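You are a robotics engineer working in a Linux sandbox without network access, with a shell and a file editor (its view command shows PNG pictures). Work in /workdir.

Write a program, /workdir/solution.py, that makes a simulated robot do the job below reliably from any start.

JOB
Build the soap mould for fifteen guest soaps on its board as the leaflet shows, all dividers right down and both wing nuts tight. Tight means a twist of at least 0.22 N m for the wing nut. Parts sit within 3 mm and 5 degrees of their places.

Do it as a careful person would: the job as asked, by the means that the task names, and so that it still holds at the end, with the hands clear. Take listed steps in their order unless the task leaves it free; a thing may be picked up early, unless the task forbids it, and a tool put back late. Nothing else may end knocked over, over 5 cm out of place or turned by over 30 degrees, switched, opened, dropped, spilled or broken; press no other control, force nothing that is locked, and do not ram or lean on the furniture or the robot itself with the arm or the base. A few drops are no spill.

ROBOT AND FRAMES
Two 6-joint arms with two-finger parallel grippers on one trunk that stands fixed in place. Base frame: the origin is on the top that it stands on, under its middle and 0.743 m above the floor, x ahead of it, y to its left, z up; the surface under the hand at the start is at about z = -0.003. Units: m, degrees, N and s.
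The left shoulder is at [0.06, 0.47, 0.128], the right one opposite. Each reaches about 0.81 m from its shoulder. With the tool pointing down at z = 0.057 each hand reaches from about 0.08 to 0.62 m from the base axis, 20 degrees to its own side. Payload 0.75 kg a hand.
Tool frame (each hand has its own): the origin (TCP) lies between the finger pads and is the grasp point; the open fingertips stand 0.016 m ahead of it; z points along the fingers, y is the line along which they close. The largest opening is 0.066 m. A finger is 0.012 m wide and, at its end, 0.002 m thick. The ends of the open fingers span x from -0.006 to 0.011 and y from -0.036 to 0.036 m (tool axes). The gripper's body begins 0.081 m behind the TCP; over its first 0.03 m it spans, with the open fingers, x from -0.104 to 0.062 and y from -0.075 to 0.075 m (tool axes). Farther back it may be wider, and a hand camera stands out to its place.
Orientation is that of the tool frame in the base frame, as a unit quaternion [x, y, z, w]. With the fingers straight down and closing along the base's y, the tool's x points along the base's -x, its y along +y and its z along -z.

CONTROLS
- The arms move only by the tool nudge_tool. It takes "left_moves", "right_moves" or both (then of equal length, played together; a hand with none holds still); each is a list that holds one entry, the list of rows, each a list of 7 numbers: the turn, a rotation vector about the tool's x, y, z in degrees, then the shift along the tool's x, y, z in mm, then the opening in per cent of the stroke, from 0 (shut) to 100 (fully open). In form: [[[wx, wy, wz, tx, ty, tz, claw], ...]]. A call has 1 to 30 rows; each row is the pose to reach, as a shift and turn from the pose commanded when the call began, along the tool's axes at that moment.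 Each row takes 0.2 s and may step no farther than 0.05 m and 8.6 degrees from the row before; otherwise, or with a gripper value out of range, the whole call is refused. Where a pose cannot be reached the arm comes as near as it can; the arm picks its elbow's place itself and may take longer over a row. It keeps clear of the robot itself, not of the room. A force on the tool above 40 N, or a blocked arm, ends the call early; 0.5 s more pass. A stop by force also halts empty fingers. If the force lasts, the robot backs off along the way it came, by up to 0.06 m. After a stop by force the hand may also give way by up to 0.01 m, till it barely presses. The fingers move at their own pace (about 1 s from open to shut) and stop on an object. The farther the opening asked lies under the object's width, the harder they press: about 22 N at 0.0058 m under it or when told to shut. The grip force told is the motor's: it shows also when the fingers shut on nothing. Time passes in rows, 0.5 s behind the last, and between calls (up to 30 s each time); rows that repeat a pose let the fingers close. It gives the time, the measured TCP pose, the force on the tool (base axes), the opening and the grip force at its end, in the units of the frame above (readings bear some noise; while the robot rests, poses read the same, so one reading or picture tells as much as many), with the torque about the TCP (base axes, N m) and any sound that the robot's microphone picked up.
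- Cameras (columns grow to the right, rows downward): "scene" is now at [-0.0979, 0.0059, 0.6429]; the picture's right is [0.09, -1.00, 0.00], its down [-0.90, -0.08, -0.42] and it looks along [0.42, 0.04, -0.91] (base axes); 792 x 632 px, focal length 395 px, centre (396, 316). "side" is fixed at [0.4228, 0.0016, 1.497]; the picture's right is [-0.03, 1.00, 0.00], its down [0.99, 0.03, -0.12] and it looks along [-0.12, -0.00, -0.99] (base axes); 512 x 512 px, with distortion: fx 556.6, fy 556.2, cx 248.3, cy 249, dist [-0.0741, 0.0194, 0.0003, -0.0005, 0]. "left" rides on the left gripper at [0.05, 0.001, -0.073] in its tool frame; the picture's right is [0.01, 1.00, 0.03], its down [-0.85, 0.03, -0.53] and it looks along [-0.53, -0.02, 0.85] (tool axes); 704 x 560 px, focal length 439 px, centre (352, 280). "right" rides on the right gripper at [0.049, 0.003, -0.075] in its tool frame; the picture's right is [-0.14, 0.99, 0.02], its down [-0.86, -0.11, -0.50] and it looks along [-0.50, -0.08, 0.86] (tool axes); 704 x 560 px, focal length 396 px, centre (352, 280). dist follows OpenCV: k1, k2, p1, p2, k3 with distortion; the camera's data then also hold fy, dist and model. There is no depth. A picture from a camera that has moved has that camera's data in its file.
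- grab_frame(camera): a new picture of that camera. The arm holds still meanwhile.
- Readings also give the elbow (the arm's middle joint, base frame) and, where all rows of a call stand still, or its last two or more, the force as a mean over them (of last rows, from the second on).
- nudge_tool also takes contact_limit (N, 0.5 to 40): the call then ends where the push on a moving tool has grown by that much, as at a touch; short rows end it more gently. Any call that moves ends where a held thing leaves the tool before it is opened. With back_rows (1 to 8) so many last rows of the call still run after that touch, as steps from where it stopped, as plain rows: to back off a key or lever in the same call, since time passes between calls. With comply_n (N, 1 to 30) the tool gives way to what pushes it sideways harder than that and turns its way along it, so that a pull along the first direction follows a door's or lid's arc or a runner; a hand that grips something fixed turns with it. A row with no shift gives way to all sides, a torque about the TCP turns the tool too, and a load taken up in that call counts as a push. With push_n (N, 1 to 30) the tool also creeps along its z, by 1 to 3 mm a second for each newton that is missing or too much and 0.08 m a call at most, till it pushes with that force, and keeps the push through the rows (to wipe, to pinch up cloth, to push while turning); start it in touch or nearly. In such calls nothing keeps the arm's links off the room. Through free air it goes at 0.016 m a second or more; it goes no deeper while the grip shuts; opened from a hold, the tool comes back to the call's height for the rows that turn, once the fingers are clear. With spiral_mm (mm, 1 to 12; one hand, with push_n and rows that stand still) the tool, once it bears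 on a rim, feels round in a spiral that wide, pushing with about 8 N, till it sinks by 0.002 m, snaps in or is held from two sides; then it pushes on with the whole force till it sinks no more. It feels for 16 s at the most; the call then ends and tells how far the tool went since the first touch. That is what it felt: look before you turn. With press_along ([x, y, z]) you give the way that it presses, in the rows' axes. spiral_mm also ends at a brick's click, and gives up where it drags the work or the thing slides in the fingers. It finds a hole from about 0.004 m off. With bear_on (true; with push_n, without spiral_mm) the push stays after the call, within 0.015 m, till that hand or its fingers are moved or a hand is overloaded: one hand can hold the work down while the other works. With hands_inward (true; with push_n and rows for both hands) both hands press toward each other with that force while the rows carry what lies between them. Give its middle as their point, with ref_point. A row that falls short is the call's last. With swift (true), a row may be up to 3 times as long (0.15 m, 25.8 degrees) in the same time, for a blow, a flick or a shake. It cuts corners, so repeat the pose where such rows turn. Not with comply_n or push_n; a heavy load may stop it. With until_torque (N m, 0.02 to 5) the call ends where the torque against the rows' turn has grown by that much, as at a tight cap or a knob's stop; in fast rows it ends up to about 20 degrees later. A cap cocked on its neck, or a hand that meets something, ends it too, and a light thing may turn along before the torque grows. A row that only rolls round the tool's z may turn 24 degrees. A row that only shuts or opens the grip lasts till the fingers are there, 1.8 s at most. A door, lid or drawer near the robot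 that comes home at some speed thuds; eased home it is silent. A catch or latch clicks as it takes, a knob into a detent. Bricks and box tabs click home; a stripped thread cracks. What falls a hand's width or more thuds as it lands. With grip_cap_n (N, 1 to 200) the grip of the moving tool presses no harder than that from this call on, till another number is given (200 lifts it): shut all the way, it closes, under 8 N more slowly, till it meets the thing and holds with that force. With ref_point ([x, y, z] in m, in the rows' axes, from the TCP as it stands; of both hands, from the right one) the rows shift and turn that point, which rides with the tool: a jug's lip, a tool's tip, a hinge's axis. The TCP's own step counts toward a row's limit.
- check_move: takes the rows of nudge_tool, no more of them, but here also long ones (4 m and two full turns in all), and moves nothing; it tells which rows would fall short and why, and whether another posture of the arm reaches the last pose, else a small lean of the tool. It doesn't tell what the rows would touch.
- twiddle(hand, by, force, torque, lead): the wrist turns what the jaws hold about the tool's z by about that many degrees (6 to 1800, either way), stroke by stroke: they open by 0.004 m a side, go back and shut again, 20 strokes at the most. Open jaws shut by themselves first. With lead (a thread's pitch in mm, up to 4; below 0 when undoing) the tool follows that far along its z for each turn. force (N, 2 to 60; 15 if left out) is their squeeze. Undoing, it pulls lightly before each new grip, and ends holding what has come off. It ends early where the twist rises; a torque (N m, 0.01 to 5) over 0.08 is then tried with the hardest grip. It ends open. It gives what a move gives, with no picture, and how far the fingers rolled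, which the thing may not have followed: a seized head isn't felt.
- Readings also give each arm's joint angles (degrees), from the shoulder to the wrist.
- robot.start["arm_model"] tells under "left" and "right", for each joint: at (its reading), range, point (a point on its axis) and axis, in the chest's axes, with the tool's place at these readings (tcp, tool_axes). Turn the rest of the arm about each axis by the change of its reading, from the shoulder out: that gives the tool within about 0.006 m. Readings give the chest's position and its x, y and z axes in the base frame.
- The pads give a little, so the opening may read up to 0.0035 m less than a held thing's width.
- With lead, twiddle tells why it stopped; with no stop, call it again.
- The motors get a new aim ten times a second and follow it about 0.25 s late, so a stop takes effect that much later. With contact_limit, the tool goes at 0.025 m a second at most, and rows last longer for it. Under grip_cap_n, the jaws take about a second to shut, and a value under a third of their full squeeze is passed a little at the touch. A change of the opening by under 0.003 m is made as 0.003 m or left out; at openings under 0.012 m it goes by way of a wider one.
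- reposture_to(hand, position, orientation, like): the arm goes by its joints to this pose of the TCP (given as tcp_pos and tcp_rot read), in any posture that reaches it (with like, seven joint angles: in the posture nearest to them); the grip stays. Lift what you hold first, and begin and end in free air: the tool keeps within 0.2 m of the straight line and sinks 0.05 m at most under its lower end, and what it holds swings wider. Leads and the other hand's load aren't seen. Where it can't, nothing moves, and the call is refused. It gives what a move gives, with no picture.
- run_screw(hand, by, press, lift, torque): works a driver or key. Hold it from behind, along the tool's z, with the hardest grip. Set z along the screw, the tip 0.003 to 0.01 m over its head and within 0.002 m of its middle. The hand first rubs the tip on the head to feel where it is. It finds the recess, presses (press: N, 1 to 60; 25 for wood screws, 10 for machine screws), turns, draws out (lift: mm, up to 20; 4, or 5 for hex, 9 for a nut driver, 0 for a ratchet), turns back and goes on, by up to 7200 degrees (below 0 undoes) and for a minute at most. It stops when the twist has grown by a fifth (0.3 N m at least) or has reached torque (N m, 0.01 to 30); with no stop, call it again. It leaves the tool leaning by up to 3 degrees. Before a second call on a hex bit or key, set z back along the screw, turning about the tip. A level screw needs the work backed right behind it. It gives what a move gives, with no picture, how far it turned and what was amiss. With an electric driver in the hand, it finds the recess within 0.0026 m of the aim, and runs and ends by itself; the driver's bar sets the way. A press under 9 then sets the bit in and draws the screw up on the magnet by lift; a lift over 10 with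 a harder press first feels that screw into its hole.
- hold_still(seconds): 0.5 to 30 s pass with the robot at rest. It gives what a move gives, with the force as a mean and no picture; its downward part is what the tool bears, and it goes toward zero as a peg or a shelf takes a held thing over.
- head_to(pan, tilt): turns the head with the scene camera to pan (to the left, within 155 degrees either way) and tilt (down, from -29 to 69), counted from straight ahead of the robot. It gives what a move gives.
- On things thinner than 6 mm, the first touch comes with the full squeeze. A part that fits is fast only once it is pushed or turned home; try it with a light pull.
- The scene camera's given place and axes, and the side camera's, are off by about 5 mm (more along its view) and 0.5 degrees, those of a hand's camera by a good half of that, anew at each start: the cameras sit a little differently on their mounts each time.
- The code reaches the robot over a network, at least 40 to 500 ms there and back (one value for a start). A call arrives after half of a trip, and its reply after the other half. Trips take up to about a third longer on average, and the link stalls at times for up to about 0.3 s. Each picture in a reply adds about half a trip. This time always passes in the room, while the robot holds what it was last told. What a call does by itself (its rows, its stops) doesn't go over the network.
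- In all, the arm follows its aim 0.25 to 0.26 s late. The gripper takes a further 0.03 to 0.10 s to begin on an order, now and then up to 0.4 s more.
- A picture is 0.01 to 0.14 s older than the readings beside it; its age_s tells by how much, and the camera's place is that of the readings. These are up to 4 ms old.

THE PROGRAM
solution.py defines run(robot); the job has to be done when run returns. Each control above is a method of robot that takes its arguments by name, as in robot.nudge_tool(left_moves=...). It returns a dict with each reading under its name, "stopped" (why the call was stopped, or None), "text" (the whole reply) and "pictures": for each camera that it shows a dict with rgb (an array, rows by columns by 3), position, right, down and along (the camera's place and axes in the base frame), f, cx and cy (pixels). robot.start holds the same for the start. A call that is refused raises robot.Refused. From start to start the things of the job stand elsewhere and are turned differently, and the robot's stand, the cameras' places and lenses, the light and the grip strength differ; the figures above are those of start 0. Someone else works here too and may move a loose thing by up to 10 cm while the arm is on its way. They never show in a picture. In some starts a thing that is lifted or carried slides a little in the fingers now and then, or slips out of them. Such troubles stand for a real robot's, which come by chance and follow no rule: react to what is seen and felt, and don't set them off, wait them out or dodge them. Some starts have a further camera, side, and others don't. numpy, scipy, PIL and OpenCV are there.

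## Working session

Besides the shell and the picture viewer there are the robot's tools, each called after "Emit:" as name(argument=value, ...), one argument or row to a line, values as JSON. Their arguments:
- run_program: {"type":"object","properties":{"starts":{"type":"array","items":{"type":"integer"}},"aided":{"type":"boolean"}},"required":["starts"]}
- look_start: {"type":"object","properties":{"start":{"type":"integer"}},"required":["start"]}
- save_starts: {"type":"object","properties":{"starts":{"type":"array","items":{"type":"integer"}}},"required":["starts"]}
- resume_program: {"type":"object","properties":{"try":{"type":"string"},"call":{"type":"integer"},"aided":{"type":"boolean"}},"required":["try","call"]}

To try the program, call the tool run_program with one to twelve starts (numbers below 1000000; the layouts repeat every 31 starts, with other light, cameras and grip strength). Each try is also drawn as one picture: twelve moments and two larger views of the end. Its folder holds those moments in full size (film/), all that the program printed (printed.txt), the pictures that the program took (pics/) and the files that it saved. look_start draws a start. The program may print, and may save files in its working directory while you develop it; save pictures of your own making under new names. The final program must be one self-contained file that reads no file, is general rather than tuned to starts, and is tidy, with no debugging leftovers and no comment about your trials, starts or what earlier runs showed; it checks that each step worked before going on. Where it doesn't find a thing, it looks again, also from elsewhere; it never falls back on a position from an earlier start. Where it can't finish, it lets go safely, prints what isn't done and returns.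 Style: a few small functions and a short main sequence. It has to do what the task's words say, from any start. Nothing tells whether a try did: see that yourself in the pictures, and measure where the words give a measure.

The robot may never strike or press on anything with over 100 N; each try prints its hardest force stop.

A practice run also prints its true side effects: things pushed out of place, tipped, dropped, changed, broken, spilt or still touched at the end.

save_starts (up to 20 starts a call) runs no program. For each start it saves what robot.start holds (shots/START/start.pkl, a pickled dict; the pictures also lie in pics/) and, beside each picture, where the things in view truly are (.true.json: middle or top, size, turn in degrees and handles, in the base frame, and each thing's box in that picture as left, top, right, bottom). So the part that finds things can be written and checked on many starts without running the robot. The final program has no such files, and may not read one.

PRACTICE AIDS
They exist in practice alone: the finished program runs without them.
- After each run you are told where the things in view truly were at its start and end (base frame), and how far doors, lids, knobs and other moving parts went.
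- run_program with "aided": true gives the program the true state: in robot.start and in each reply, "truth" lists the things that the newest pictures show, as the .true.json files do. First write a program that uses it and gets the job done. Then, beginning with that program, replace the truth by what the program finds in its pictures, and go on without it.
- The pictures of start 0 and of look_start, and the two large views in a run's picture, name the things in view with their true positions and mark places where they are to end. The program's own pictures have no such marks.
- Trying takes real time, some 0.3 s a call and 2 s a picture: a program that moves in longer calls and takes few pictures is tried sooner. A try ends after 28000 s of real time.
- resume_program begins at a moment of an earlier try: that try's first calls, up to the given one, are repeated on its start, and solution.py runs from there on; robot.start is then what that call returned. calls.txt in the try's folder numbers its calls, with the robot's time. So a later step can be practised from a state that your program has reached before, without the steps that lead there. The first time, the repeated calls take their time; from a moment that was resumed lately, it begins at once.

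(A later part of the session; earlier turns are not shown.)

```bash
cd /workdir; cat src/h_plan.py src/i_move.py
```

```text
# ---------------------------------------------------------------- choosing grasps

TIP, PADS, BACK, LIFT = shift(3.85, 0, 17.2), shift(2, 0, 9), shift(z=-50), shift(z=65)
Step = namedtuple('Step', 'arm grasp width T')  # an arm, its grasp, the opening that this gives, and where the part goes


class Grasps:
    """Ways to hold a part: the tool's pose in its frame, the least and most opening (mm) and what speaks against it."""

    def __init__(self, ways):
        self.poses, self.widths, self.costs = map(np.array, zip(*ways))

    def apart(self):
        """Which pairs of grasps leave room between the two hands, also while one of them draws back."""
        solids = [np.vstack([apply(finger.T, corners) for finger in fingers(np.eye(4), 40)]) for corners in FINGER.corners]
        ways = unit(np.array([way for way in product((-2, -1, 0, 1, 2), repeat=3) if 2 in np.abs(way)], float))
        extents = [spots_of(self.poses, np.r_[corners, apply(BACK, corners)]) @ ways.T for corners in solids + HAND.corners]
        lows, highs = (np.float32([extreme(extent, axis=1) for extent in extents]) for extreme in (np.min, np.max))
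        return np.array([(low[:, None, None] - highs).max(3).min((0, 1)) > 13 * MM for low in np.swapaxes(lows, 0, 1)])


def grasps_across(shape):
    """The ways to hold a long part across its thickness or its height."""
    length = shape.size[0] / MM
    spots = range(-40, 41, 10) if length < 150 else (-76, -60, *range(-44, 45, 11), 60, 76)
    for roll in (0, 90, 180, 270):
        width, height = shape.size[[2, 1] if roll % 180 else [1, 2]] / MM
        depth = 10.5 if shape is BAR and not roll else min(22, height - .5)
        for x, tilt, flip in product(spots, range(-60, 61, 15), (0, 180)):
            tip = shift(x, 0, height / 2 - depth + 5 * abs(np.sin(tilt * DEG))) @ turn(y=180 + tilt) @ turn(z=flip)
            cost = (tilt / 45) ** 2 + (x * np.prod(shape.size) / 4e-3) ** 2 + abs(x) / 100
            yield pose(shape.middle) @ turn(x=roll) @ tip @ inv(TIP), (width - 2.2, width + 2), cost


def ends(part, T):
    """How far, in mm and in its axes, the part's two lower ends are from where they would be at T."""
    points = np.outer([-.5, .5], part.shape.size * [1, 0, 0])
    return (apply(inv(T) @ part.T, points) - points) / MM


class Place:
    """Where a part belongs on the board, and over how many millimetres it slides into that place."""

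    def __init__(self, name, shape, T, slide, flips=(0,)):
        self.name, self.shape, self.slide = name, shape, slide
        self.poses = [T @ turn(z=flip) for flip in flips]

    def guides(self, part, goal):
        """Whether the part already stands well in the guides that lead to this goal."""
        off = ends(part, goal)
        return abs(off[:, :2]).max() < 7 and off[:, 2].max() < max(self.slide - 9, self.slide / 2)


def effort(arm, tools, above=LIFT):
    """How awkward it is to take or leave a part with the tool at these poses; infinite if the hand meets the table."""
    costs = np.max([strain(arm.solve(T)) for T in (tools, tools @ BACK, above @ tools)], axis=0)
    lowest = (tools[..., 2, :3] @ np.vstack(HAND.corners).T).min(-1) + tools[..., 2, 3]
    return np.where((lowest > arm.cell.table + 8 * MM) & (tools[..., 2, 2] < -.45), costs, np.inf)


def access(arm, part, grasps, T, above=LIFT, spare=14, others=None):
    """What each grasp costs with the part at T and above it; infinite where the hand, opened by spare mm, can't be.

    The arms' thin foot plates count as table, on which the fingertips may come to rest.
    """
    sunk = arm.cell.table - apply(T, part.shape.points)[:, 2].min()
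    tools = pose((0, 0, sunk * (sunk > -3.5 * MM))) @ T @ grasps.poses
    joints, costs = arm.solve(tools), effort(arm, tools, above)
    others = [body for body in others or arm.cell.things(part) if body.shape is not FOOT_PLATE]
    for k in np.flatnonzero(np.isfinite(costs)):
        bodies = arm.bodies(joints[k], min(OPEN, grasps.widths[k, 1] + spare))
        bodies.append(Body(HAND, tools[k] @ BACK))
        room = min(clearance(bodies[:2], others), clearance(bodies[2:], others) - 6 * MM) / MM
        costs[k] += 2 / (1 + room) if room > 0 and arm.allowed(joints[k]) else np.inf
    return costs + arm.cell.whim(len(costs)) / 3


def meetings(cell, shape):
    """Poses in the air above the board at which a part can change hands."""
    cube = Rotation.create_group('O').as_matrix()
    turns = np.vstack([cube, about(2, np.pi / 4) @ cube, about(1, np.pi / 4) @ cube])
    return np.array([pose((.26, y, .22), R) @ pose(-shape.middle) for y in (-.08, 0, .08) for R in turns])


def plan(cell, part, place):
    """The steps that bring a part to its place, from hand to hand if need be."""
    grasps, hover = Grasps(grasps_across(part.shape)), shift(z=place.slide + 20)
    begun = [T for T in cell.board.T @ place.poses if place.guides(part, T)]
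    goals = begun or cell.board.T @ place.poses
    picks = np.array([access(arm, part, grasps, part.T) for arm in cell.arms])
    puts = np.array([[access(arm, part, grasps, T, hover, 4) for T in goals] for arm in cell.arms])
    askew = ((grasps.poses @ PADS)[:, 0, 3] / (9 * MM)) ** 2 * (part.shape in DIVIDERS)  # they have to be pressed in
    stages = [puts.min(1) + grasps.costs + askew]  # the cost of holding the part so, with 0, 1, 2 changes of hands ahead
    if (picks + stages[0]).min() > 4 and not begun:
        spots, apart = meetings(cell, part.shape), np.where(grasps.apart(), 0, np.inf)
        holds = np.array([strain(arm.solve(spots[:, None] @ grasps.poses)) + strain(arm.solve(spots[:, None] @ grasps.poses @ BACK))
                          + (1 - spots[:, None, 2, 2]) / 2 for arm in cell.arms]) / 2
        holds[:, (spots[:, None] @ grasps.poses)[..., 2, 2] > .1] = np.inf
        while len(stages) < 2 + np.isinf(picks + stages).all():
            stages.append(np.array([np.min([giver + (apart + taker + stages[-1][1 - a]).min(1)
                                            for giver, taker in zip(holds[a], holds[1 - a])], axis=0) for a in (0, 1)]) + grasps.costs + 1)
    totals = picks + stages
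    if np.isinf(totals.min()):
        raise Trouble(f'no hand can bring the {place.name} to its place')
    changes, a, k = np.unravel_index(totals.argmin(), totals.shape)
    steps = []
    for stage in stages[:changes][::-1]:
        costs = holds[a][:, k, None] + holds[1 - a] + stage[1 - a] + apart[k]
        spot, then = np.unravel_index(costs.argmin(), costs.shape)
        steps.append(Step(cell.arms[a], grasps.poses[k], grasps.widths[k], spots[spot]))
        a, k = 1 - a, then
    plan.cost = totals.min()
    return steps + [Step(cell.arms[a], grasps.poses[k], grasps.widths[k], goals[puts[a, :, k].argmin()])]


PLACES = ([Place('long wall', LONG_WALL, turn(z=side) @ shift(y=-66), 22) for side in (0, 180)]
          + [Place('end wall', END_WALL, turn(z=side) @ shift(y=-112), 45) for side in (90, 270)]
          + [Place('long divider', LONG_DIVIDER, shift(y=y), 45, (0, 180)) for y in LANES]
          + [Place('short divider', SHORT_DIVIDER, shift(x=x) @ turn(z=90), 52, (0, 180)) for x in CROSSINGS[::-1]]
          + [Place('clamp bar', BAR, shift(x, 0, 36) @ turn(z=90), 28, (0, 180)) for x in STUDS]
          + [Place('wing nut', NUT, shift(x, 0, 63) @ turn(z=90), 10, (0, 180)) for x in STUDS])


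# ---------------------------------------------------------------- taking and fitting parts

def still_there(arm, part):
    """Takes a last look at a loose part from just above it."""
    before = part.T
    if part.shape is not NUT:
        return best_fit(arm, arm.view(), part, [shift(*step) @ before for step in 4 * np.r_[np.eye(4, 3), -np.eye(3)]])
    found = relocate(arm, arm.view(), part)
    if part.T[2, 2] > .9 and part.T[:3, 0] @ before[:3, 0] < 0:
        part.T = part.T @ turn(z=180)
    return found and norm(gap(before, part.T)[3:]) < 20 * DEG


def take(part, step):
    """Grips a part that lies there or that the other hand holds."""
    arm, grasp, width, _ = step
    giver = arm.other
    arm.travel(arm.solve(part.T @ grasp @ BACK), OPEN)
    if giver.load is part:
        regrip(giver, arm.view())
    elif not still_there(arm, part):
        raise Trouble('the part is no longer where it was')
    under = part.points[:, 2].min() - min(finger.points[:, 2].min() for finger in fingers(part.T @ grasp, 0))
    tool = pose((0, 0, max(0, under - 1.5 * MM) * (giver.load is not part))) @ part.T @ grasp
    arm.line(tool @ shift(z=-28), claw=min(OPEN, width[1] + 14))
    arm.creep(tool)
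    arm.set_claw(0)
    if not width[0] < arm.opening < width[1]:
        raise Trouble('the fingers did not close on the part %.1f' % arm.opening)
    arm.load, arm.grip = part, inv(arm.T) @ part.T
    arm.grip[1, 3] -= apply(arm.grip, part.shape.middle)[1]
    if giver.load is part:
        let_go(giver, 16)


def pick_up(part, step, lift=True):
    step.arm.other.park()
    take(part, step)
    if lift:
        step.arm.line(LIFT @ step.arm.T, .012)


def held(arm):
    if not arm.load:
        raise Trouble('the part is no longer in the hand')
    return arm.load


def hand_over(giving, taking):
    part = held(giving.arm)
    giving.arm.travel(giving.arm.solve(giving.T @ giving.grasp))
    take(part, taking)


def let_go(arm, spare):
    arm.load = None
    arm.set_claw(min(OPEN, arm.opening + spare))
    arm.line(arm.T @ BACK, .012)


def looseness(part):
    """How far a held part may be off its supposed place in the fingers."""
    return spread(2, 1, 2, 3, 2, 3) if part.shape is NUT else spread(3, 1, 3, 1, 3, 1)


def slips(arm, view):
    """Guesses at the pose of the held part: as it was, or slid and turned in the fingers by more and more."""
    part, pads, clues = arm.load, arm.T @ PADS, Clues(view, arm.cell.hands())
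    yield part.T
    if part.shape is NUT:
        for angle, z in product((0, -12, 12), (-3, -6, 2)):
            yield pads @ shift(z=z) @ turn(y=angle) @ inv(pads) @ part.T
        return
    for step in (1.5, 3.75):
        slides = np.array([shift(step * x, 0, step * z) for x, z in product(range(-10, 11), range(-7, 11))])
        turns = [turn(y=step * angle) for angle in np.arange(-10, 10.1, MM / part.shape.radius / DEG)]
        poses = pads @ (slides[:, None] @ turns).reshape(-1, 4, 4) @ inv(pads) @ part.T
        yield clues.rank(part.shape, poses, 1.3 * step * MM / view.pixel(part.middle))[0][0]


def regrip(arm, view):
    """Finds out from a picture how the part sits in the fingers, even if it has slid."""
    part, others, outcomes = arm.load, arm.cell.things(arm.load) + arm.cell.hands(), []
    for trial in (Body(part.shape, T) for T in slips(arm, view)):
        share, _ = fit([view], [trial], [Group([trial], arm.T @ PADS, looseness(part))], others, (8, 4, 2))
        outcomes.append((share[0] - .01 * len(outcomes), trial.T))
        share, T = max(outcomes, key=lambda outcome: outcome[0])
        if len(outcomes) > 1 and share > (.75 if part.shape is NUT else .65):
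            break
    g = sh(gap(np.eye(4), inv(arm.T @ PADS) @ T @ inv(part.T) @ arm.T @ PADS)); regrip.dbg = share, g
    if abs(g).max() > 5 or share < .6: note('regrip', [o[0] for o in outcomes], g)
    if share < .45:
        raise Trouble('the part is not seen in the fingers')
    part.T, arm.grip = T, inv(arm.T) @ T


def watch(arm, T, shape):
    """Brings the free hand's camera to where it has a part at T in full sight, from the side and above."""
    distances = .17 + shape.size[0] / 5 + np.array([0, .04, .08])
    postures, (azimuth, elevation, distance) = viewpoints(arm, T[:3, 3], distances, (25, 35, 45), (0, 150, 180, 210), (14, 22, 30))
    aside = np.arcsin(np.clip(abs(np.cos(azimuth * DEG) * T[0, 1] + np.sin(azimuth * DEG) * T[1, 1]), 0, 1)) / DEG
    tools, lens = forward(arm.shoulder, postures), View(arm.cell.first[arm.side], arm.mount)
    sight = cv2.distanceTransform(np.uint8(np.pad(~outline(lens, fingers(np.eye(4), OPEN)), 1)), cv2.DIST_L2, 3)
    corners = apply(T, box(-.5, .5, 0, 0, -.02, .025) * [shape.size[0], 0, 1])
    hidden = (sample(sight, lens.project(spots_of(inv(tools), corners))[0]) < 20).mean(1)
    costs = strain(postures) + abs(aside - 55) / 40 + abs(elevation - 35) / 30 + 8 * hidden + 10 * distance + 9 * (tools[:, 0, 3] > .42)
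    return go_and_see(arm, postures, costs)


def gauge(arm, side):
    """Fits this hand's camera and the view from the side to the mould, and the held part to both pictures."""
    cell, part, own = arm.cell, arm.load, arm.view()
    hands, views = cell.hands(), [own, side]
    for body, place in zip(cell.mould[1:], PLACES):
        body.T = cell.board.T @ place.poses[0]
    cameras = [Group([own, part], arm.T, spread(1.5, 1.5, 1.5, .2, .2, .2)), Group([side], part.T, spread(2, 2, 2, .3, .3, .3))]
    fit(views[-1:], cell.mould, cameras[-1:], hands + [part], (8, 3))
    arm.seen_at(own)
    regrip(arm, own if part.shape is NUT else side)
    groups = [Group([part], arm.T @ TIP, looseness(part)), *cameras]
    groups += [Group([body], body.T, spread(.4, .4, .1, .2, .05, 2 if body.shape is BAR else .1)) for body in cell.mould[1:]]
    gauge.dbg = fit(views, [part] + cell.mould, groups, hands, (10, 5, 2))[0]
    for hand, view in zip((arm, arm.other), views):
        hand.seen_at(view)
    arm.grip = inv(arm.T) @ part.T


def sink(arm, millimetres):
    """The turn of the shoulder that lowers the hand by so much."""
    return np.array([0, millimetres * MM / norm((arm.T[:3, 3] - arm.shoulder)[:2]), 0, 0, 0, 0])


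def align(arm, entry):
    """Holds the part just above where lowering the arm from the shoulder takes it to the entry pose."""
    goal = arm.solve(entry @ inv(arm.grip)) - sink(arm, 7)
    levers = np.array([HAND_LENGTH, HAND_LENGTH, arm.load.shape.size[0] / 2])
    for k in range(12):
        if abs(arm.joints - goal).max() > DEG or ends(arm.load, entry)[:, 2].min() < 3:
            arm.drive([goal - sink(arm, 4), goal])
        *moved, now = forward(arm.shoulder, arm.joints + 1e-4 * np.eye(7, 6)[[1, 3, 4, 5, 6]]) @ arm.grip
        slopes = np.array([gap(now, T) / 1e-4 for T in moved]).T
        change = np.linalg.solve(slopes[[0, 1, 2, 5]], gap(now, entry)[[0, 1, 2, 5]])[1:]
        off = abs(change) * levers > (.18 + .025 * k) * MM
        if not off.any():
            break
        arm.dither(arm.joints + np.r_[0, 0, 0, change * off], np.r_[0, 0, 0, off])


def ease(arm, goal, swing):
    """Goes to these joint angles while the wrist wiggles the hand every way, by swing degrees."""
    ways = np.sign((goal - arm.joints).round(5)) * [1, 1, 1, 0, 0, 0]
    wiggle = swing * DEG * np.sin(np.outer([*range(14), 0, 0], [0, 0, 0, 1.57, 1.05, 2.3]))
    path = [*np.linspace(arm.joints, goal, 10), *[goal] * 6]
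    arm.send([arm.command(joints, ways) + aside for joints, aside in zip(path, wiggle)])


def enter(arm, mouth):
    """Sets both ends of the held part a few millimetres into their guides. Tells whether the cameras see them in."""
    align(arm, seat(arm.cell, arm.load.shape, mouth))
    gauge(arm, arm.other.view())
    entry = seat(arm.cell, arm.load.shape, mouth)
    align(arm, entry)
    arm.drive(np.linspace(arm.joints, arm.joints + sink(arm, ends(arm.load, entry)[:, 2].mean() + 5), 6)[1:])
    for swing in (.5, .8, 0):
        gauge(arm, arm.other.view())
        e = ends(arm.load, entry)
        if e[:, 2].max() > -2: push_home.L.append('no' if swing else 'NO' + fmt([e[0, 0], e[:, 1], e[:, 2]]))
        if e[:, 2].max() < -2:
            return True
        if swing:
            ease(arm, arm.solve(entry @ shift(np.clip(e[0, 2] - e[1, 2], -3, 3) / 2, 0, -6) @ inv(arm.grip)), swing)
    return False


def push_home(arm, goal):
    """Presses the part down its guides in stages, a wall along their outer side, as far as it goes.

    A divider fits tightly, so the command runs ahead by as much as the arm has given way.
    At a hitch the part is relieved and shaken straight; a divider is steered back toward its slots.
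    """
    part, hitches, relaxed, grip, divider = arm.load, 0, arm.lead, arm.grip, arm.load.shape in DIVIDERS
    aside, enough = -2.5 * (part.shape in WALLS), 2.5 if part.shape is NUT else .3 if divider else .9
    height = ends(part, goal)[:, 2].mean()
    while height > enough + .5 * min(hitches, 3) and hitches < 6 and abs(ends(part, arm.T @ grip)).max() < 12:
        target = arm.solve(goal @ shift(0, aside, height - 11 if height > 9 else -5) @ inv(arm.grip))
        ease(arm, target, .3 + .1 * hitches)
        arm.lead = arm.lead + .8 * (target - arm.joints) * divider
        gauge(arm, arm.other.view())
        before, (_, astray, height) = height, ends(part, goal).mean(0)
        hitch = height > before - 2
        hitches += hitch
        push_home.L.append('%.0f/%.0f' % (height, arm.read('force')[2]) + fmt(ends(part, goal).mean(0)[:2]) * int(height > before - 2))
        beside = divider and hitch and height > 9 and abs(astray) > 1.2
        if divider:
            aside = hitch * np.clip(aside - astray * beside, -5, 5)
        if beside or height > enough and arm.read('force')[2] > (15 if hitch else 24):
            arm.lead = relaxed
            ease(arm, arm.solve(goal @ shift(0, aside * divider, height + 1.5) @ inv(arm.grip)), .6)


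def leave(arm, part, goal):
    """Lets go of a part in its place, and makes sure that it stays right down."""
    cell, arm.load, arm.lead = arm.cell, None, np.zeros(6)
    arm.drive([arm.joints])
    let_go(arm, 8)
    view, outcomes = arm.other.view(), []
    for trial in (Body(part.shape, goal), Body(part.shape, part.T)):
        groups = [Group([trial], trial.T, spread(.5, .5, 3, .2, 1, 5 if part.shape is NUT else .3)),
                  Group([view], goal, spread(1, 1, 1, .1, .1, .1))]
        outcomes.append((fit([view], [trial] + cell.mould, groups, cell.hands(), (6, 3, 2))[0][0], trial.T))
    share, part.T = max(outcomes, key=lambda outcome: outcome[0])
    note('LEFT', *push_home.L, share, ends(part, goal)[:, 2])
    proud = 6 if part.shape is NUT else min(2.2, .6 + .4 * part.tries) if part.shape in DIVIDERS else 2.2
    if share < .5 or ends(part, goal)[:, 2].max() > proud:
        raise Trouble('the part has not stayed down in its place')
    cell.loose.remove(part)
    cell.mould.append(part)
    part.T = goal


def insert(arm, place, goal):
    """Fits the held part into its place while the other hand's camera watches."""
    part, above = held(arm), shift(z=place.slide)
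    arm.other.park()
    push_home.L = []
    if not place.guides(part, goal):
        arm.travel(arm.solve(shift(z=20) @ above @ goal @ inv(arm.grip)))
    gauge(arm, watch(arm.other, above @ goal, part.shape))
    for _ in range(4):
        if place.guides(part, goal) or enter(arm, above @ goal):
            with suppress(Trouble):
                push_home(arm, goal)
            if place.guides(part, goal):
                return leave(arm, part, goal)
            arm.lead = np.zeros(6)
        arm.line(shift(z=10 - ends(held(arm), above @ goal)[:, 2].min()) @ arm.T, .005)
    raise Trouble(f'the {place.name} does not go in')


def seat(cell, shape, goal):
    """A part's place, shifted by as much as the parts that guide its ends are off theirs."""
    host, span = {END_WALL: (LONG_WALL, 59), LONG_DIVIDER: (END_WALL, 108), SHORT_DIVIDER: (LONG_DIVIDER, 19.5)}.get(shape, (None, 0))
    if not host:
        return goal
    misses = []
    for end in apply(goal, np.array([[-span, 0, 0], [span, 0, 0]]) * MM):
        body = min((b for b in cell.mould if b.shape is host), key=lambda b: norm(b.middle - end))
        proper = min((cell.board.T @ T for place in PLACES if place.shape is host for T in place.poses), key=lambda T: norm(T - body.T))
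        misses.append(np.clip((apply(body.T @ inv(proper), end) - end) @ goal[:3, :3] / MM, -1.3, 1.3))
    x, y, _ = np.mean(misses, axis=0)
    return goal @ shift(x, y) @ turn(z=(misses[1][1] - misses[0][1]) / max(2 * span, 110) / DEG)
```

```bash
cd /workdir; cat src/j_nuts.py src/k_main.py; cat dev/foot.py; echo ------; cat dev/m0.py; ls dev
```

```text
# ---------------------------------------------------------------- the wing nuts

THREAD = 6  # mm that a nut has to be screwed down
TIGHT = .3  # N m, safely over what is asked


def pinches(tilts):
    """The ways to hold a nut by the tips of its wings, with the tool so many degrees off its axis."""
    for tilt, flip in product(tilts, (90, 270)):
        pads = shift(z=14) @ turn(x=180 + tilt) @ turn(z=flip)
        yield pads @ (shift(-2.5, 0, -10) if tilt else shift(z=-6.5)), (30, 38), abs(tilt) / 60


def grabs():
    """The ways to get hold of a lying nut anyhow, just to move it: along its axis, by its wings or askew."""
    for heading, lean, flip in product(range(0, 360, 15), (15, 40), (0, 180)):
        pads = shift(z=12) @ turn(x=-90) @ turn(z=heading) @ turn(y=180 + lean) @ turn(z=flip)
        cost = 2 * abs(np.sin(2 * heading * DEG)) + (lean - 20) / 20 * (1 + 2 * abs(np.sin(heading * DEG))) + 1
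        yield pads @ shift(z=6) @ inv(TIP), (7, 38), cost


def free_spots(cell, part, rest):
    """Poses, turned every way, in which the part would rest on the table well clear of everything and of the shoulders."""
    spots = [shift(x, y) for x in range(120, 401, 40) for y in range(-400, 401, 40) if np.hypot(x - 60, abs(y) - 470) > 280]
    poses = [spot @ turn(z=yaw) @ rest for spot in spots for yaw in range(0, 360, 30)]
    return np.reshape([T for T in poses if clearance([Body(part.shape, T)], cell.things(part)) > 25 * MM], (-1, 4, 4))


def best_move(cell, part, grasps, spots, takers, lean=0):
    """The easiest step that takes a part to one of these spots, to be let go there at a lean; None if there is none.

    One of the takers, each an arm with its grasps and a further cost, has to get at the part there.
    """
    least, move, leaning = np.inf, None, spots @ turn(x=lean)
    far = 4 * norm(spots[:, :3, 3] - part.middle, axis=1)
    onward = np.min([effort(taker, spots[:, None] @ ways.poses).min(1) + cost for taker, ways, cost in takers], axis=0)
    for arm in cell.arms:
        grazing = 1 + (part.T @ grasps.poses @ arm.mount)[:, 2, 2]
        picks = access(arm, part, grasps, part.T) + grasps.costs + 4 * grazing ** 2
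        rough = (effort(arm, leaning[:, None] @ grasps.poses[picks < np.inf]) + picks[picks < np.inf]).min(1, initial=np.inf) + onward + far
        for k in np.argsort(rough):
            if rough[k] + .3 < least:
                totals = picks + access(arm, part, grasps, leaning[k]) + far[k]
                totals += min(access(taker, part, ways, spots[k]).min() + cost for taker, ways, cost in takers)
                if totals.min() < least:
                    least, move = totals.min(), Step(arm, grasps.poses[totals.argmin()], grasps.widths[totals.argmin()], leaning[k])
    best_move.dbg = least
    return move


def plan_nut(cell, nut, place):
    """The nut's next step: on to its stud if it stands ready, else to stand ready, else to lie handier.

    A lying nut is taken steeply and set down leaning, so that it drops on to its base.
    """
    goals, from_above, sideways = cell.board.T @ place.poses, Grasps(pinches([0])), Grasps(pinches([-75]))
    arm = cell.nearest(goals[0, :3, 3])
    picks = access(arm, nut, from_above, nut.T)
    if picks.min() < 3:
        grasp = from_above.poses[picks.argmin()]
        return [Step(arm, grasp, from_above.widths[0], goals[abs(arm.solve(goals @ grasp)[:, 5]).argmin()])]
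    standing, lying = (free_spots(cell, nut, rest) for rest in rests(cell, NUT)[:2])
    takers = [(arm, from_above, 0), (arm.other, from_above, .5)]
    move = (best_move(cell, nut, Grasps(pinches(range(-45, 46, 15))), standing, takers[:1]) if nut.T[2, 2] > .9 else
            best_move(cell, nut, sideways, standing, takers, 20)
            or best_move(cell, nut, sideways, standing, takers, 30)
            or best_move(cell, nut, Grasps(grabs()), lying, [(taker, sideways, 0) for taker in cell.arms]))
    if not move:
        raise Trouble('no hand can get at the wing nut')
    return [move]


def put_down(arm, T):
    """Sets the held part on the table, or drops it from as low as the fingers allow."""
    part, tool = arm.load, T @ inv(arm.grip)
    lowest = min(body.points[:, 2].min() for body in [Body(part.shape, T), *fingers(tool, arm.opening + 16)])
    tool = pose((0, 0, arm.cell.table - MM - lowest)) @ tool
    arm.travel(arm.solve(shift(z=30) @ tool))
    arm.creep(tool)
    let_go(arm, 16)


def lay_aside(arm):
    """Sets the held part on a free spot of the table, whichever way up the grip allows."""
    cell, part = arm.cell, arm.load
    grasps = Grasps([(inv(arm.grip), (0, arm.opening), 0)])
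    spots = np.vstack([free_spots(cell, part, rest) for rest in rests(cell, part.shape, fallen=True)])
    costs = effort(arm, spots @ grasps.poses[0]) - spots[:, 2, 2]
    for k in np.argsort(costs)[:np.isfinite(costs).sum()]:
        if access(arm, part, grasps, spots[k])[0] < 9:
            return put_down(arm, spots[k])
    raise Trouble('there is no room to set the part down')


def over_stud(arm, T, height, roll):
    """Joint angles that point the fingers down along a stud, their tips so many millimetres above the bar."""
    joints = np.r_[arm.solve(T @ shift(z=height - THREAD) @ turn(y=180) @ pose((0, 0, -TIP[2, 3])))[:5], roll * DEG]
    return arm.solve(forward(arm.shoulder, joints) @ shift(x=-2))


def twist(arm):
    """The torque against the hand's clockwise roll."""
    return -arm.told_pose[:3, 2] @ arm.read('moment')


def find_hand(arm, T):
    """Corrects where the empty hand is from what its camera shows of the mould around T."""
    view, mould = arm.view(), arm.cell.mould
    for body, place in zip(mould[1:], PLACES):
        body.T = arm.cell.board.T @ place.poses[0]
    groups = [Group([view], T, spread(2, 2, 3, .3, .3, .3))]
    groups += [Group([body], body.T, spread(.4, .4, .1, .2, .05, 2 if body.shape is BAR else .1)) for body in mould[1:]]
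    fit([view], [body for body in mould if body.shape is not NUT], groups, arm.cell.hands(), (16, 8, 4, 2))
    arm.seen_at(view)


def stroke(arm, T, height, roll, idle):
    """Grips the nut by its hub and turns it by half a turn, pressing lightly. Tells whether it has become tight.

    The wrist's own friction shows in the torque; idle gathers readings of it.
    """
    arm.drive([over_stud(arm, T, height + lift, angle) for lift, angle in ((5, arm.joints[5] / DEG), (5, roll - 8), (0, roll))])
    felt, turned, lacking = [twist(arm)], 0, 0
    idle.append(felt[0])
    arm.set_claw(0)
    if not 5 < arm.opening < 38:
        raise Trouble('the fingers did not close on the wing nut')
    while turned < 180 and np.mean(felt[-2:]) < TIGHT + np.median(idle):
        turned = min(180, turned + np.clip(100 * lacking, 7, 30))
        arm.send([arm.command(over_stud(arm, T, height - .7, roll + turned), np.array([0, 1, 0, 0, 0, 1]))])
        felt.append(twist(arm))
        lacking = TIGHT + np.median(idle) - felt[-1]
    if len(idle) in (1, 37) or max(felt) > .2: note('stroke', len(idle) // 4 + 1, np.median(idle), arm.opening, (inv(T) @ arm.T)[:3, 3] / MM + [0, 0, THREAD - 17.2], felt if max(felt) > .2 else '')
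    tight = np.mean(felt[-2:]) >= TIGHT + np.median(idle)
    idle.extend(felt[1:4])
    arm.send([arm.command(arm.joints)])
    arm.set_claw(50)
    return tight


def tighten(cell, place):
    """Screws a nut down its stud, stroke by stroke, until the wrist feels that it is tight."""
    T = cell.board.T @ place.poses[0]
    arm, idle = cell.nearest(T[:3, 3]), []
    roll = np.clip(arm.solve(T @ turn(y=180))[5] / DEG % 180 - 180, -155, -15)
    arm.other.park()
    arm.travel(over_stud(arm, T, 50, roll + 90), OPEN)
    for height in (30, 12):
        arm.line(forward(arm.shoulder, over_stud(arm, T, height, roll + 90)), .005)
        find_hand(arm, T)
    for count in range(24):
        if stroke(arm, T, max(7, 10 - count / 2), roll, idle):
            return arm.line(arm.T @ BACK, .012)
    raise Trouble('the wing nut does not get tight')


# ---------------------------------------------------------------- the job

def withdraw(cell):
    """Takes both hands, the empty one first, out of whatever they were at and to their rest."""
    for arm in sorted(cell.arms, key=lambda arm: bool(arm.load)):
        if arm.sent is not None:
            if not arm.load and arm.claw < OPEN:
                arm.set_claw(min(OPEN, arm.opening + 10))
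            room = arm.room(arm.joints)
            if room < 20 * MM:
                backward = not arm.load and arm.room(arm.solve(arm.T @ BACK)) > room
                arm.line(arm.T @ BACK if backward else LIFT @ arm.T, .012)
        arm.park()


def insist(cell, tries, action, *arguments):
    """Does something; after any trouble it backs off and tries again."""
    for attempt in range(1, tries + 1):
        try:
            if attempt > 1:
                withdraw(cell)
            return action(*arguments)
        except Trouble as trouble:
            note('TROUBLE', action.__name__, attempt, str(trouble)[:90])
            if attempt == tries:
                raise
            cell.setbacks += 1


def empty_hands(cell):
    for arm in cell.arms:
        if arm.load:
            arm.other.park()
            lay_aside(arm)


def hemmed_in(cell, part, grasps):
    """Whether the long walls, once they stand on the board, would keep the fingers from a loose part."""
    others = cell.mould + [Body(place.shape, cell.board.T @ place.poses[0]) for place in PLACES[:2]]
    return (clearance([part], cell.mould) < AMPLE
            and np.min([access(arm, part, grasps, part.T, spare=24, others=others) + grasps.costs for arm in cell.arms]) > 4)


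def make_room(cell, part):
    """Moves a part that lies too near the board to a free spot."""
    empty_hands(cell)
    grasps = Grasps(grabs() if part.shape is NUT else grasps_across(part.shape))
    if not hemmed_in(cell, part, grasps):
        return
    if not inspect(cell, part):
        raise Trouble('the part beside the board is not there')
    plain = Grasps(way for way in zip(grasps.poses, grasps.widths, grasps.costs) if way[2] < 1.1 and (part.T @ way[0])[2, 2] < -.5)
    move = best_move(cell, part, plain, free_spots(cell, part, rest_of(cell, part.shape, part.T)), [(arm, plain, 0) for arm in cell.arms])
    note('ROOM', move and (move.arm.side, move.T[:3, 3] / MM))
    if move:
        pick_up(part, move)
        put_down(move.arm, move.T)


def fetch(cell, place):
    """Brings a part into this place; a nut is set on the table until it stands ready for the hand that puts it on."""
    empty_hands(cell)
    for _ in range(5):
        part = pick_out(cell, place)
        part.tries += 1
        steps = (plan_nut if part.shape is NUT else plan)(cell, part, place)
        note('PLAN', place.name, [(a.side, (g @ TIP)[0, 3].round(3), round(np.arccos(-g[2, 2]) / DEG)) for a, g, _, _ in steps], steps[-1].T[:3, 3] / MM if part.shape is NUT else '')
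        pick_up(part, steps[0], not place.guides(part, steps[-1].T))
        for giving, taking in zip(steps, steps[1:]):
            insist(cell, 3, hand_over, giving, taking)
        arm, _, _, T = steps[-1]
        if T[2, 3] > cell.board.T[2, 3] - MM:
            return insist(cell, 3, insert, arm, place, T)
        put_down(arm, T)
        part.tries = 0
    raise Trouble(f'the {place.name} does not stand up')


def build(cell):
    insist(cell, 2, withdraw, cell)
    survey(cell)
    for arm in cell.arms:
        insist(cell, 3, calibrate, arm)
    for part in cell.loose:
        if part.shape not in (*DIVIDERS, JAR):
            with suppress(Trouble):
                insist(cell, 2, make_room, cell, part)
    for place in PLACES:
        insist(cell, 10, fetch, cell, place)
        if place.shape is NUT:
            insist(cell, 4, tighten, cell, place)
        cell.setbacks = 0
        cell.picture('scene'); note('DONE', place.name)
        yield place


def run(robot):
    cell, done = Cell(robot), []
    try:
        done.extend(build(cell))
    except Trouble as trouble:
        print(f'Given up: {trouble}.')
    try:
        insist(cell, 3, empty_hands, cell)
        insist(cell, 3, withdraw, cell)
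    except Trouble as trouble:
        print(f'The hands are not clear: {trouble}.')
    undone = [place.name for place in PLACES if place not in done]
    print('Not done: ' + ', '.join(undone) if undone else 'The mould is built and both wing nuts are tight.')

# ---- dev
import pickle, time, traceback
np.set_printoptions(precision=2, suppress=True, linewidth=220)
NOTES = open('notes.txt', 'w', buffering=1)
def fmt(x):
    if isinstance(x, (list, tuple, np.ndarray)): return '[' + ' '.join(map(fmt, x)) + ']'
    if isinstance(x, (float, np.floating)): return ('%.2f' % x if abs(x) < 1 else '%.1f' % x).replace('0.', '.', int(abs(x) < 1))
    return str(x)
def note(*a): print('%d:' % LOG.n, *map(fmt, a), file=NOTES)
def sh(g): return np.r_[g[:3] / MM, g[3:] / DEG].round(2)
class Log:
    def __init__(s, robot):
        s.r = robot; s.start = robot.start; s.Refused = robot.Refused; s.log = []; s.n = 0; s.truth = robot.start.get('truth')
        s.add('start', {}, robot.start)
    def add(s, name, kw, r):
        d = dict(r); d['pictures'] = {k: {a: b for a, b in v.items() if a != 'rgb'} for k, v in r['pictures'].items()}
        s.log.append(dict(name=name, kw=kw, r=d))
    def __getattr__(s, name):
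        def f(**kw):
            for e in s.log[::-1]:
                if e['name'] != 'grab_frame': break
                e['after'] = state()
            r = getattr(s.r, name)(**kw); s.add(name, kw, r); s.n += 1
            if name == 'grab_frame': s.truth = r.get('truth'); s.log[-1]['state'] = state()
            if r.get('stopped'): note('STOPPED', r['stopped'])
            return r
        return f
SHAPES = {k: v for k, v in list(globals().items()) if isinstance(v, Shape)}
def name_of(b): return next(k for k, v in SHAPES.items() if v is b.shape)
def state():
    c = CELL
    d = dict(table=c.table, **{k: [(name_of(b), b.T.copy()) for b in getattr(c, k)] for k in ('mould', 'loose', 'fixtures')})
    d['arms'] = [{k: (c.loose.index(v) if v in c.loose else None) if k == 'load' else copy(v) for k, v in vars(a).items() if k != 'cell'} for a in c.arms]
    return d
_init = Cell.__init__
def init(self, robot):
    global CELL
    CELL = self; _init(self, robot)
Cell.__init__ = init
_drive = Arm.drive
def drive(self, path, *a, **k):
    b = self.told_joints
    _drive(self, path, *a, **k)
    LOG.log[-1]['drive'] = dict(side=self.side, before=b, path=np.array(path) - self.offsets, sent=self.sent, after=self.told_joints, k=k)
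Arm.drive = drive
_run = globals().get('run')
def run(robot):
    global LOG
    LOG = Log(robot); t = time.time()
    try: globals().get('main', _run)(LOG)
    except Exception: note(traceback.format_exc()[-500:]); print(traceback.format_exc().splitlines()[-1])
    finally:
        LOG.log[-1]['end'] = state(); note('wall', round(time.time() - t), 'cpu', round(time.process_time()), 'clock', CELL.reading['clock'])
        pickle.dump(LOG.log, open('log.pkl', 'wb'))
def resume(robot):
    import base64, zlib
    first, last, st, n = pickle.loads(zlib.decompress(base64.b64decode(STATE)))
    robot.start = first; robot.n = n; robot.log = [dict(name='start', r=first)] + [dict(name='none', r=dict(last, pictures={}))] * n
    c = Cell(robot); c.first = {k: dict(v, rgb=np.zeros((560, 704, 3), np.uint8)) for k, v in c.first.items()}; c.reading = last; c.table = st['table']
    for k in ('mould', 'loose', 'fixtures'): setattr(c, k, [Body(SHAPES[a], T) for a, T in st[k]])
    c.board = c.mould[0]
    for a, d in zip(c.arms, st['arms']):
        vars(a).update(d); a.load = None if d['load'] is None else c.loose[d['load']]
    return c
------

an1.py
an2.py
an3.py
an4.py
an5.py
an6.py
an7.py
by.py
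ck.py
cl.py
eng.py
f1.py
f2.py
f3.py
f4.py
foot.py
g1.py
g2.py
g3.py
g4.py
g5.py
g6.py
gr.py
h1.py
h2.py
hn.py
hv.py
j1.py
k1.py
k2.py
lag.py
lf.py
lib0.py
lib1.py
m0.py
m1.py
m2.py
m20.py
m3.py
m4.py
m5.py
m6.py
m7.py
m8.py
m9.py
md.py
mr.py
n1.py
n2.py
nf.py
np.py
nr.py
nv.py
p1.py
p2.py
p3.py
p4.py
r1.py
res.py
sl.py
snd.py
st.py
state.py
sub.py
t.py
tb.sh
tr.py
v.py
vis1.py
z.py
```

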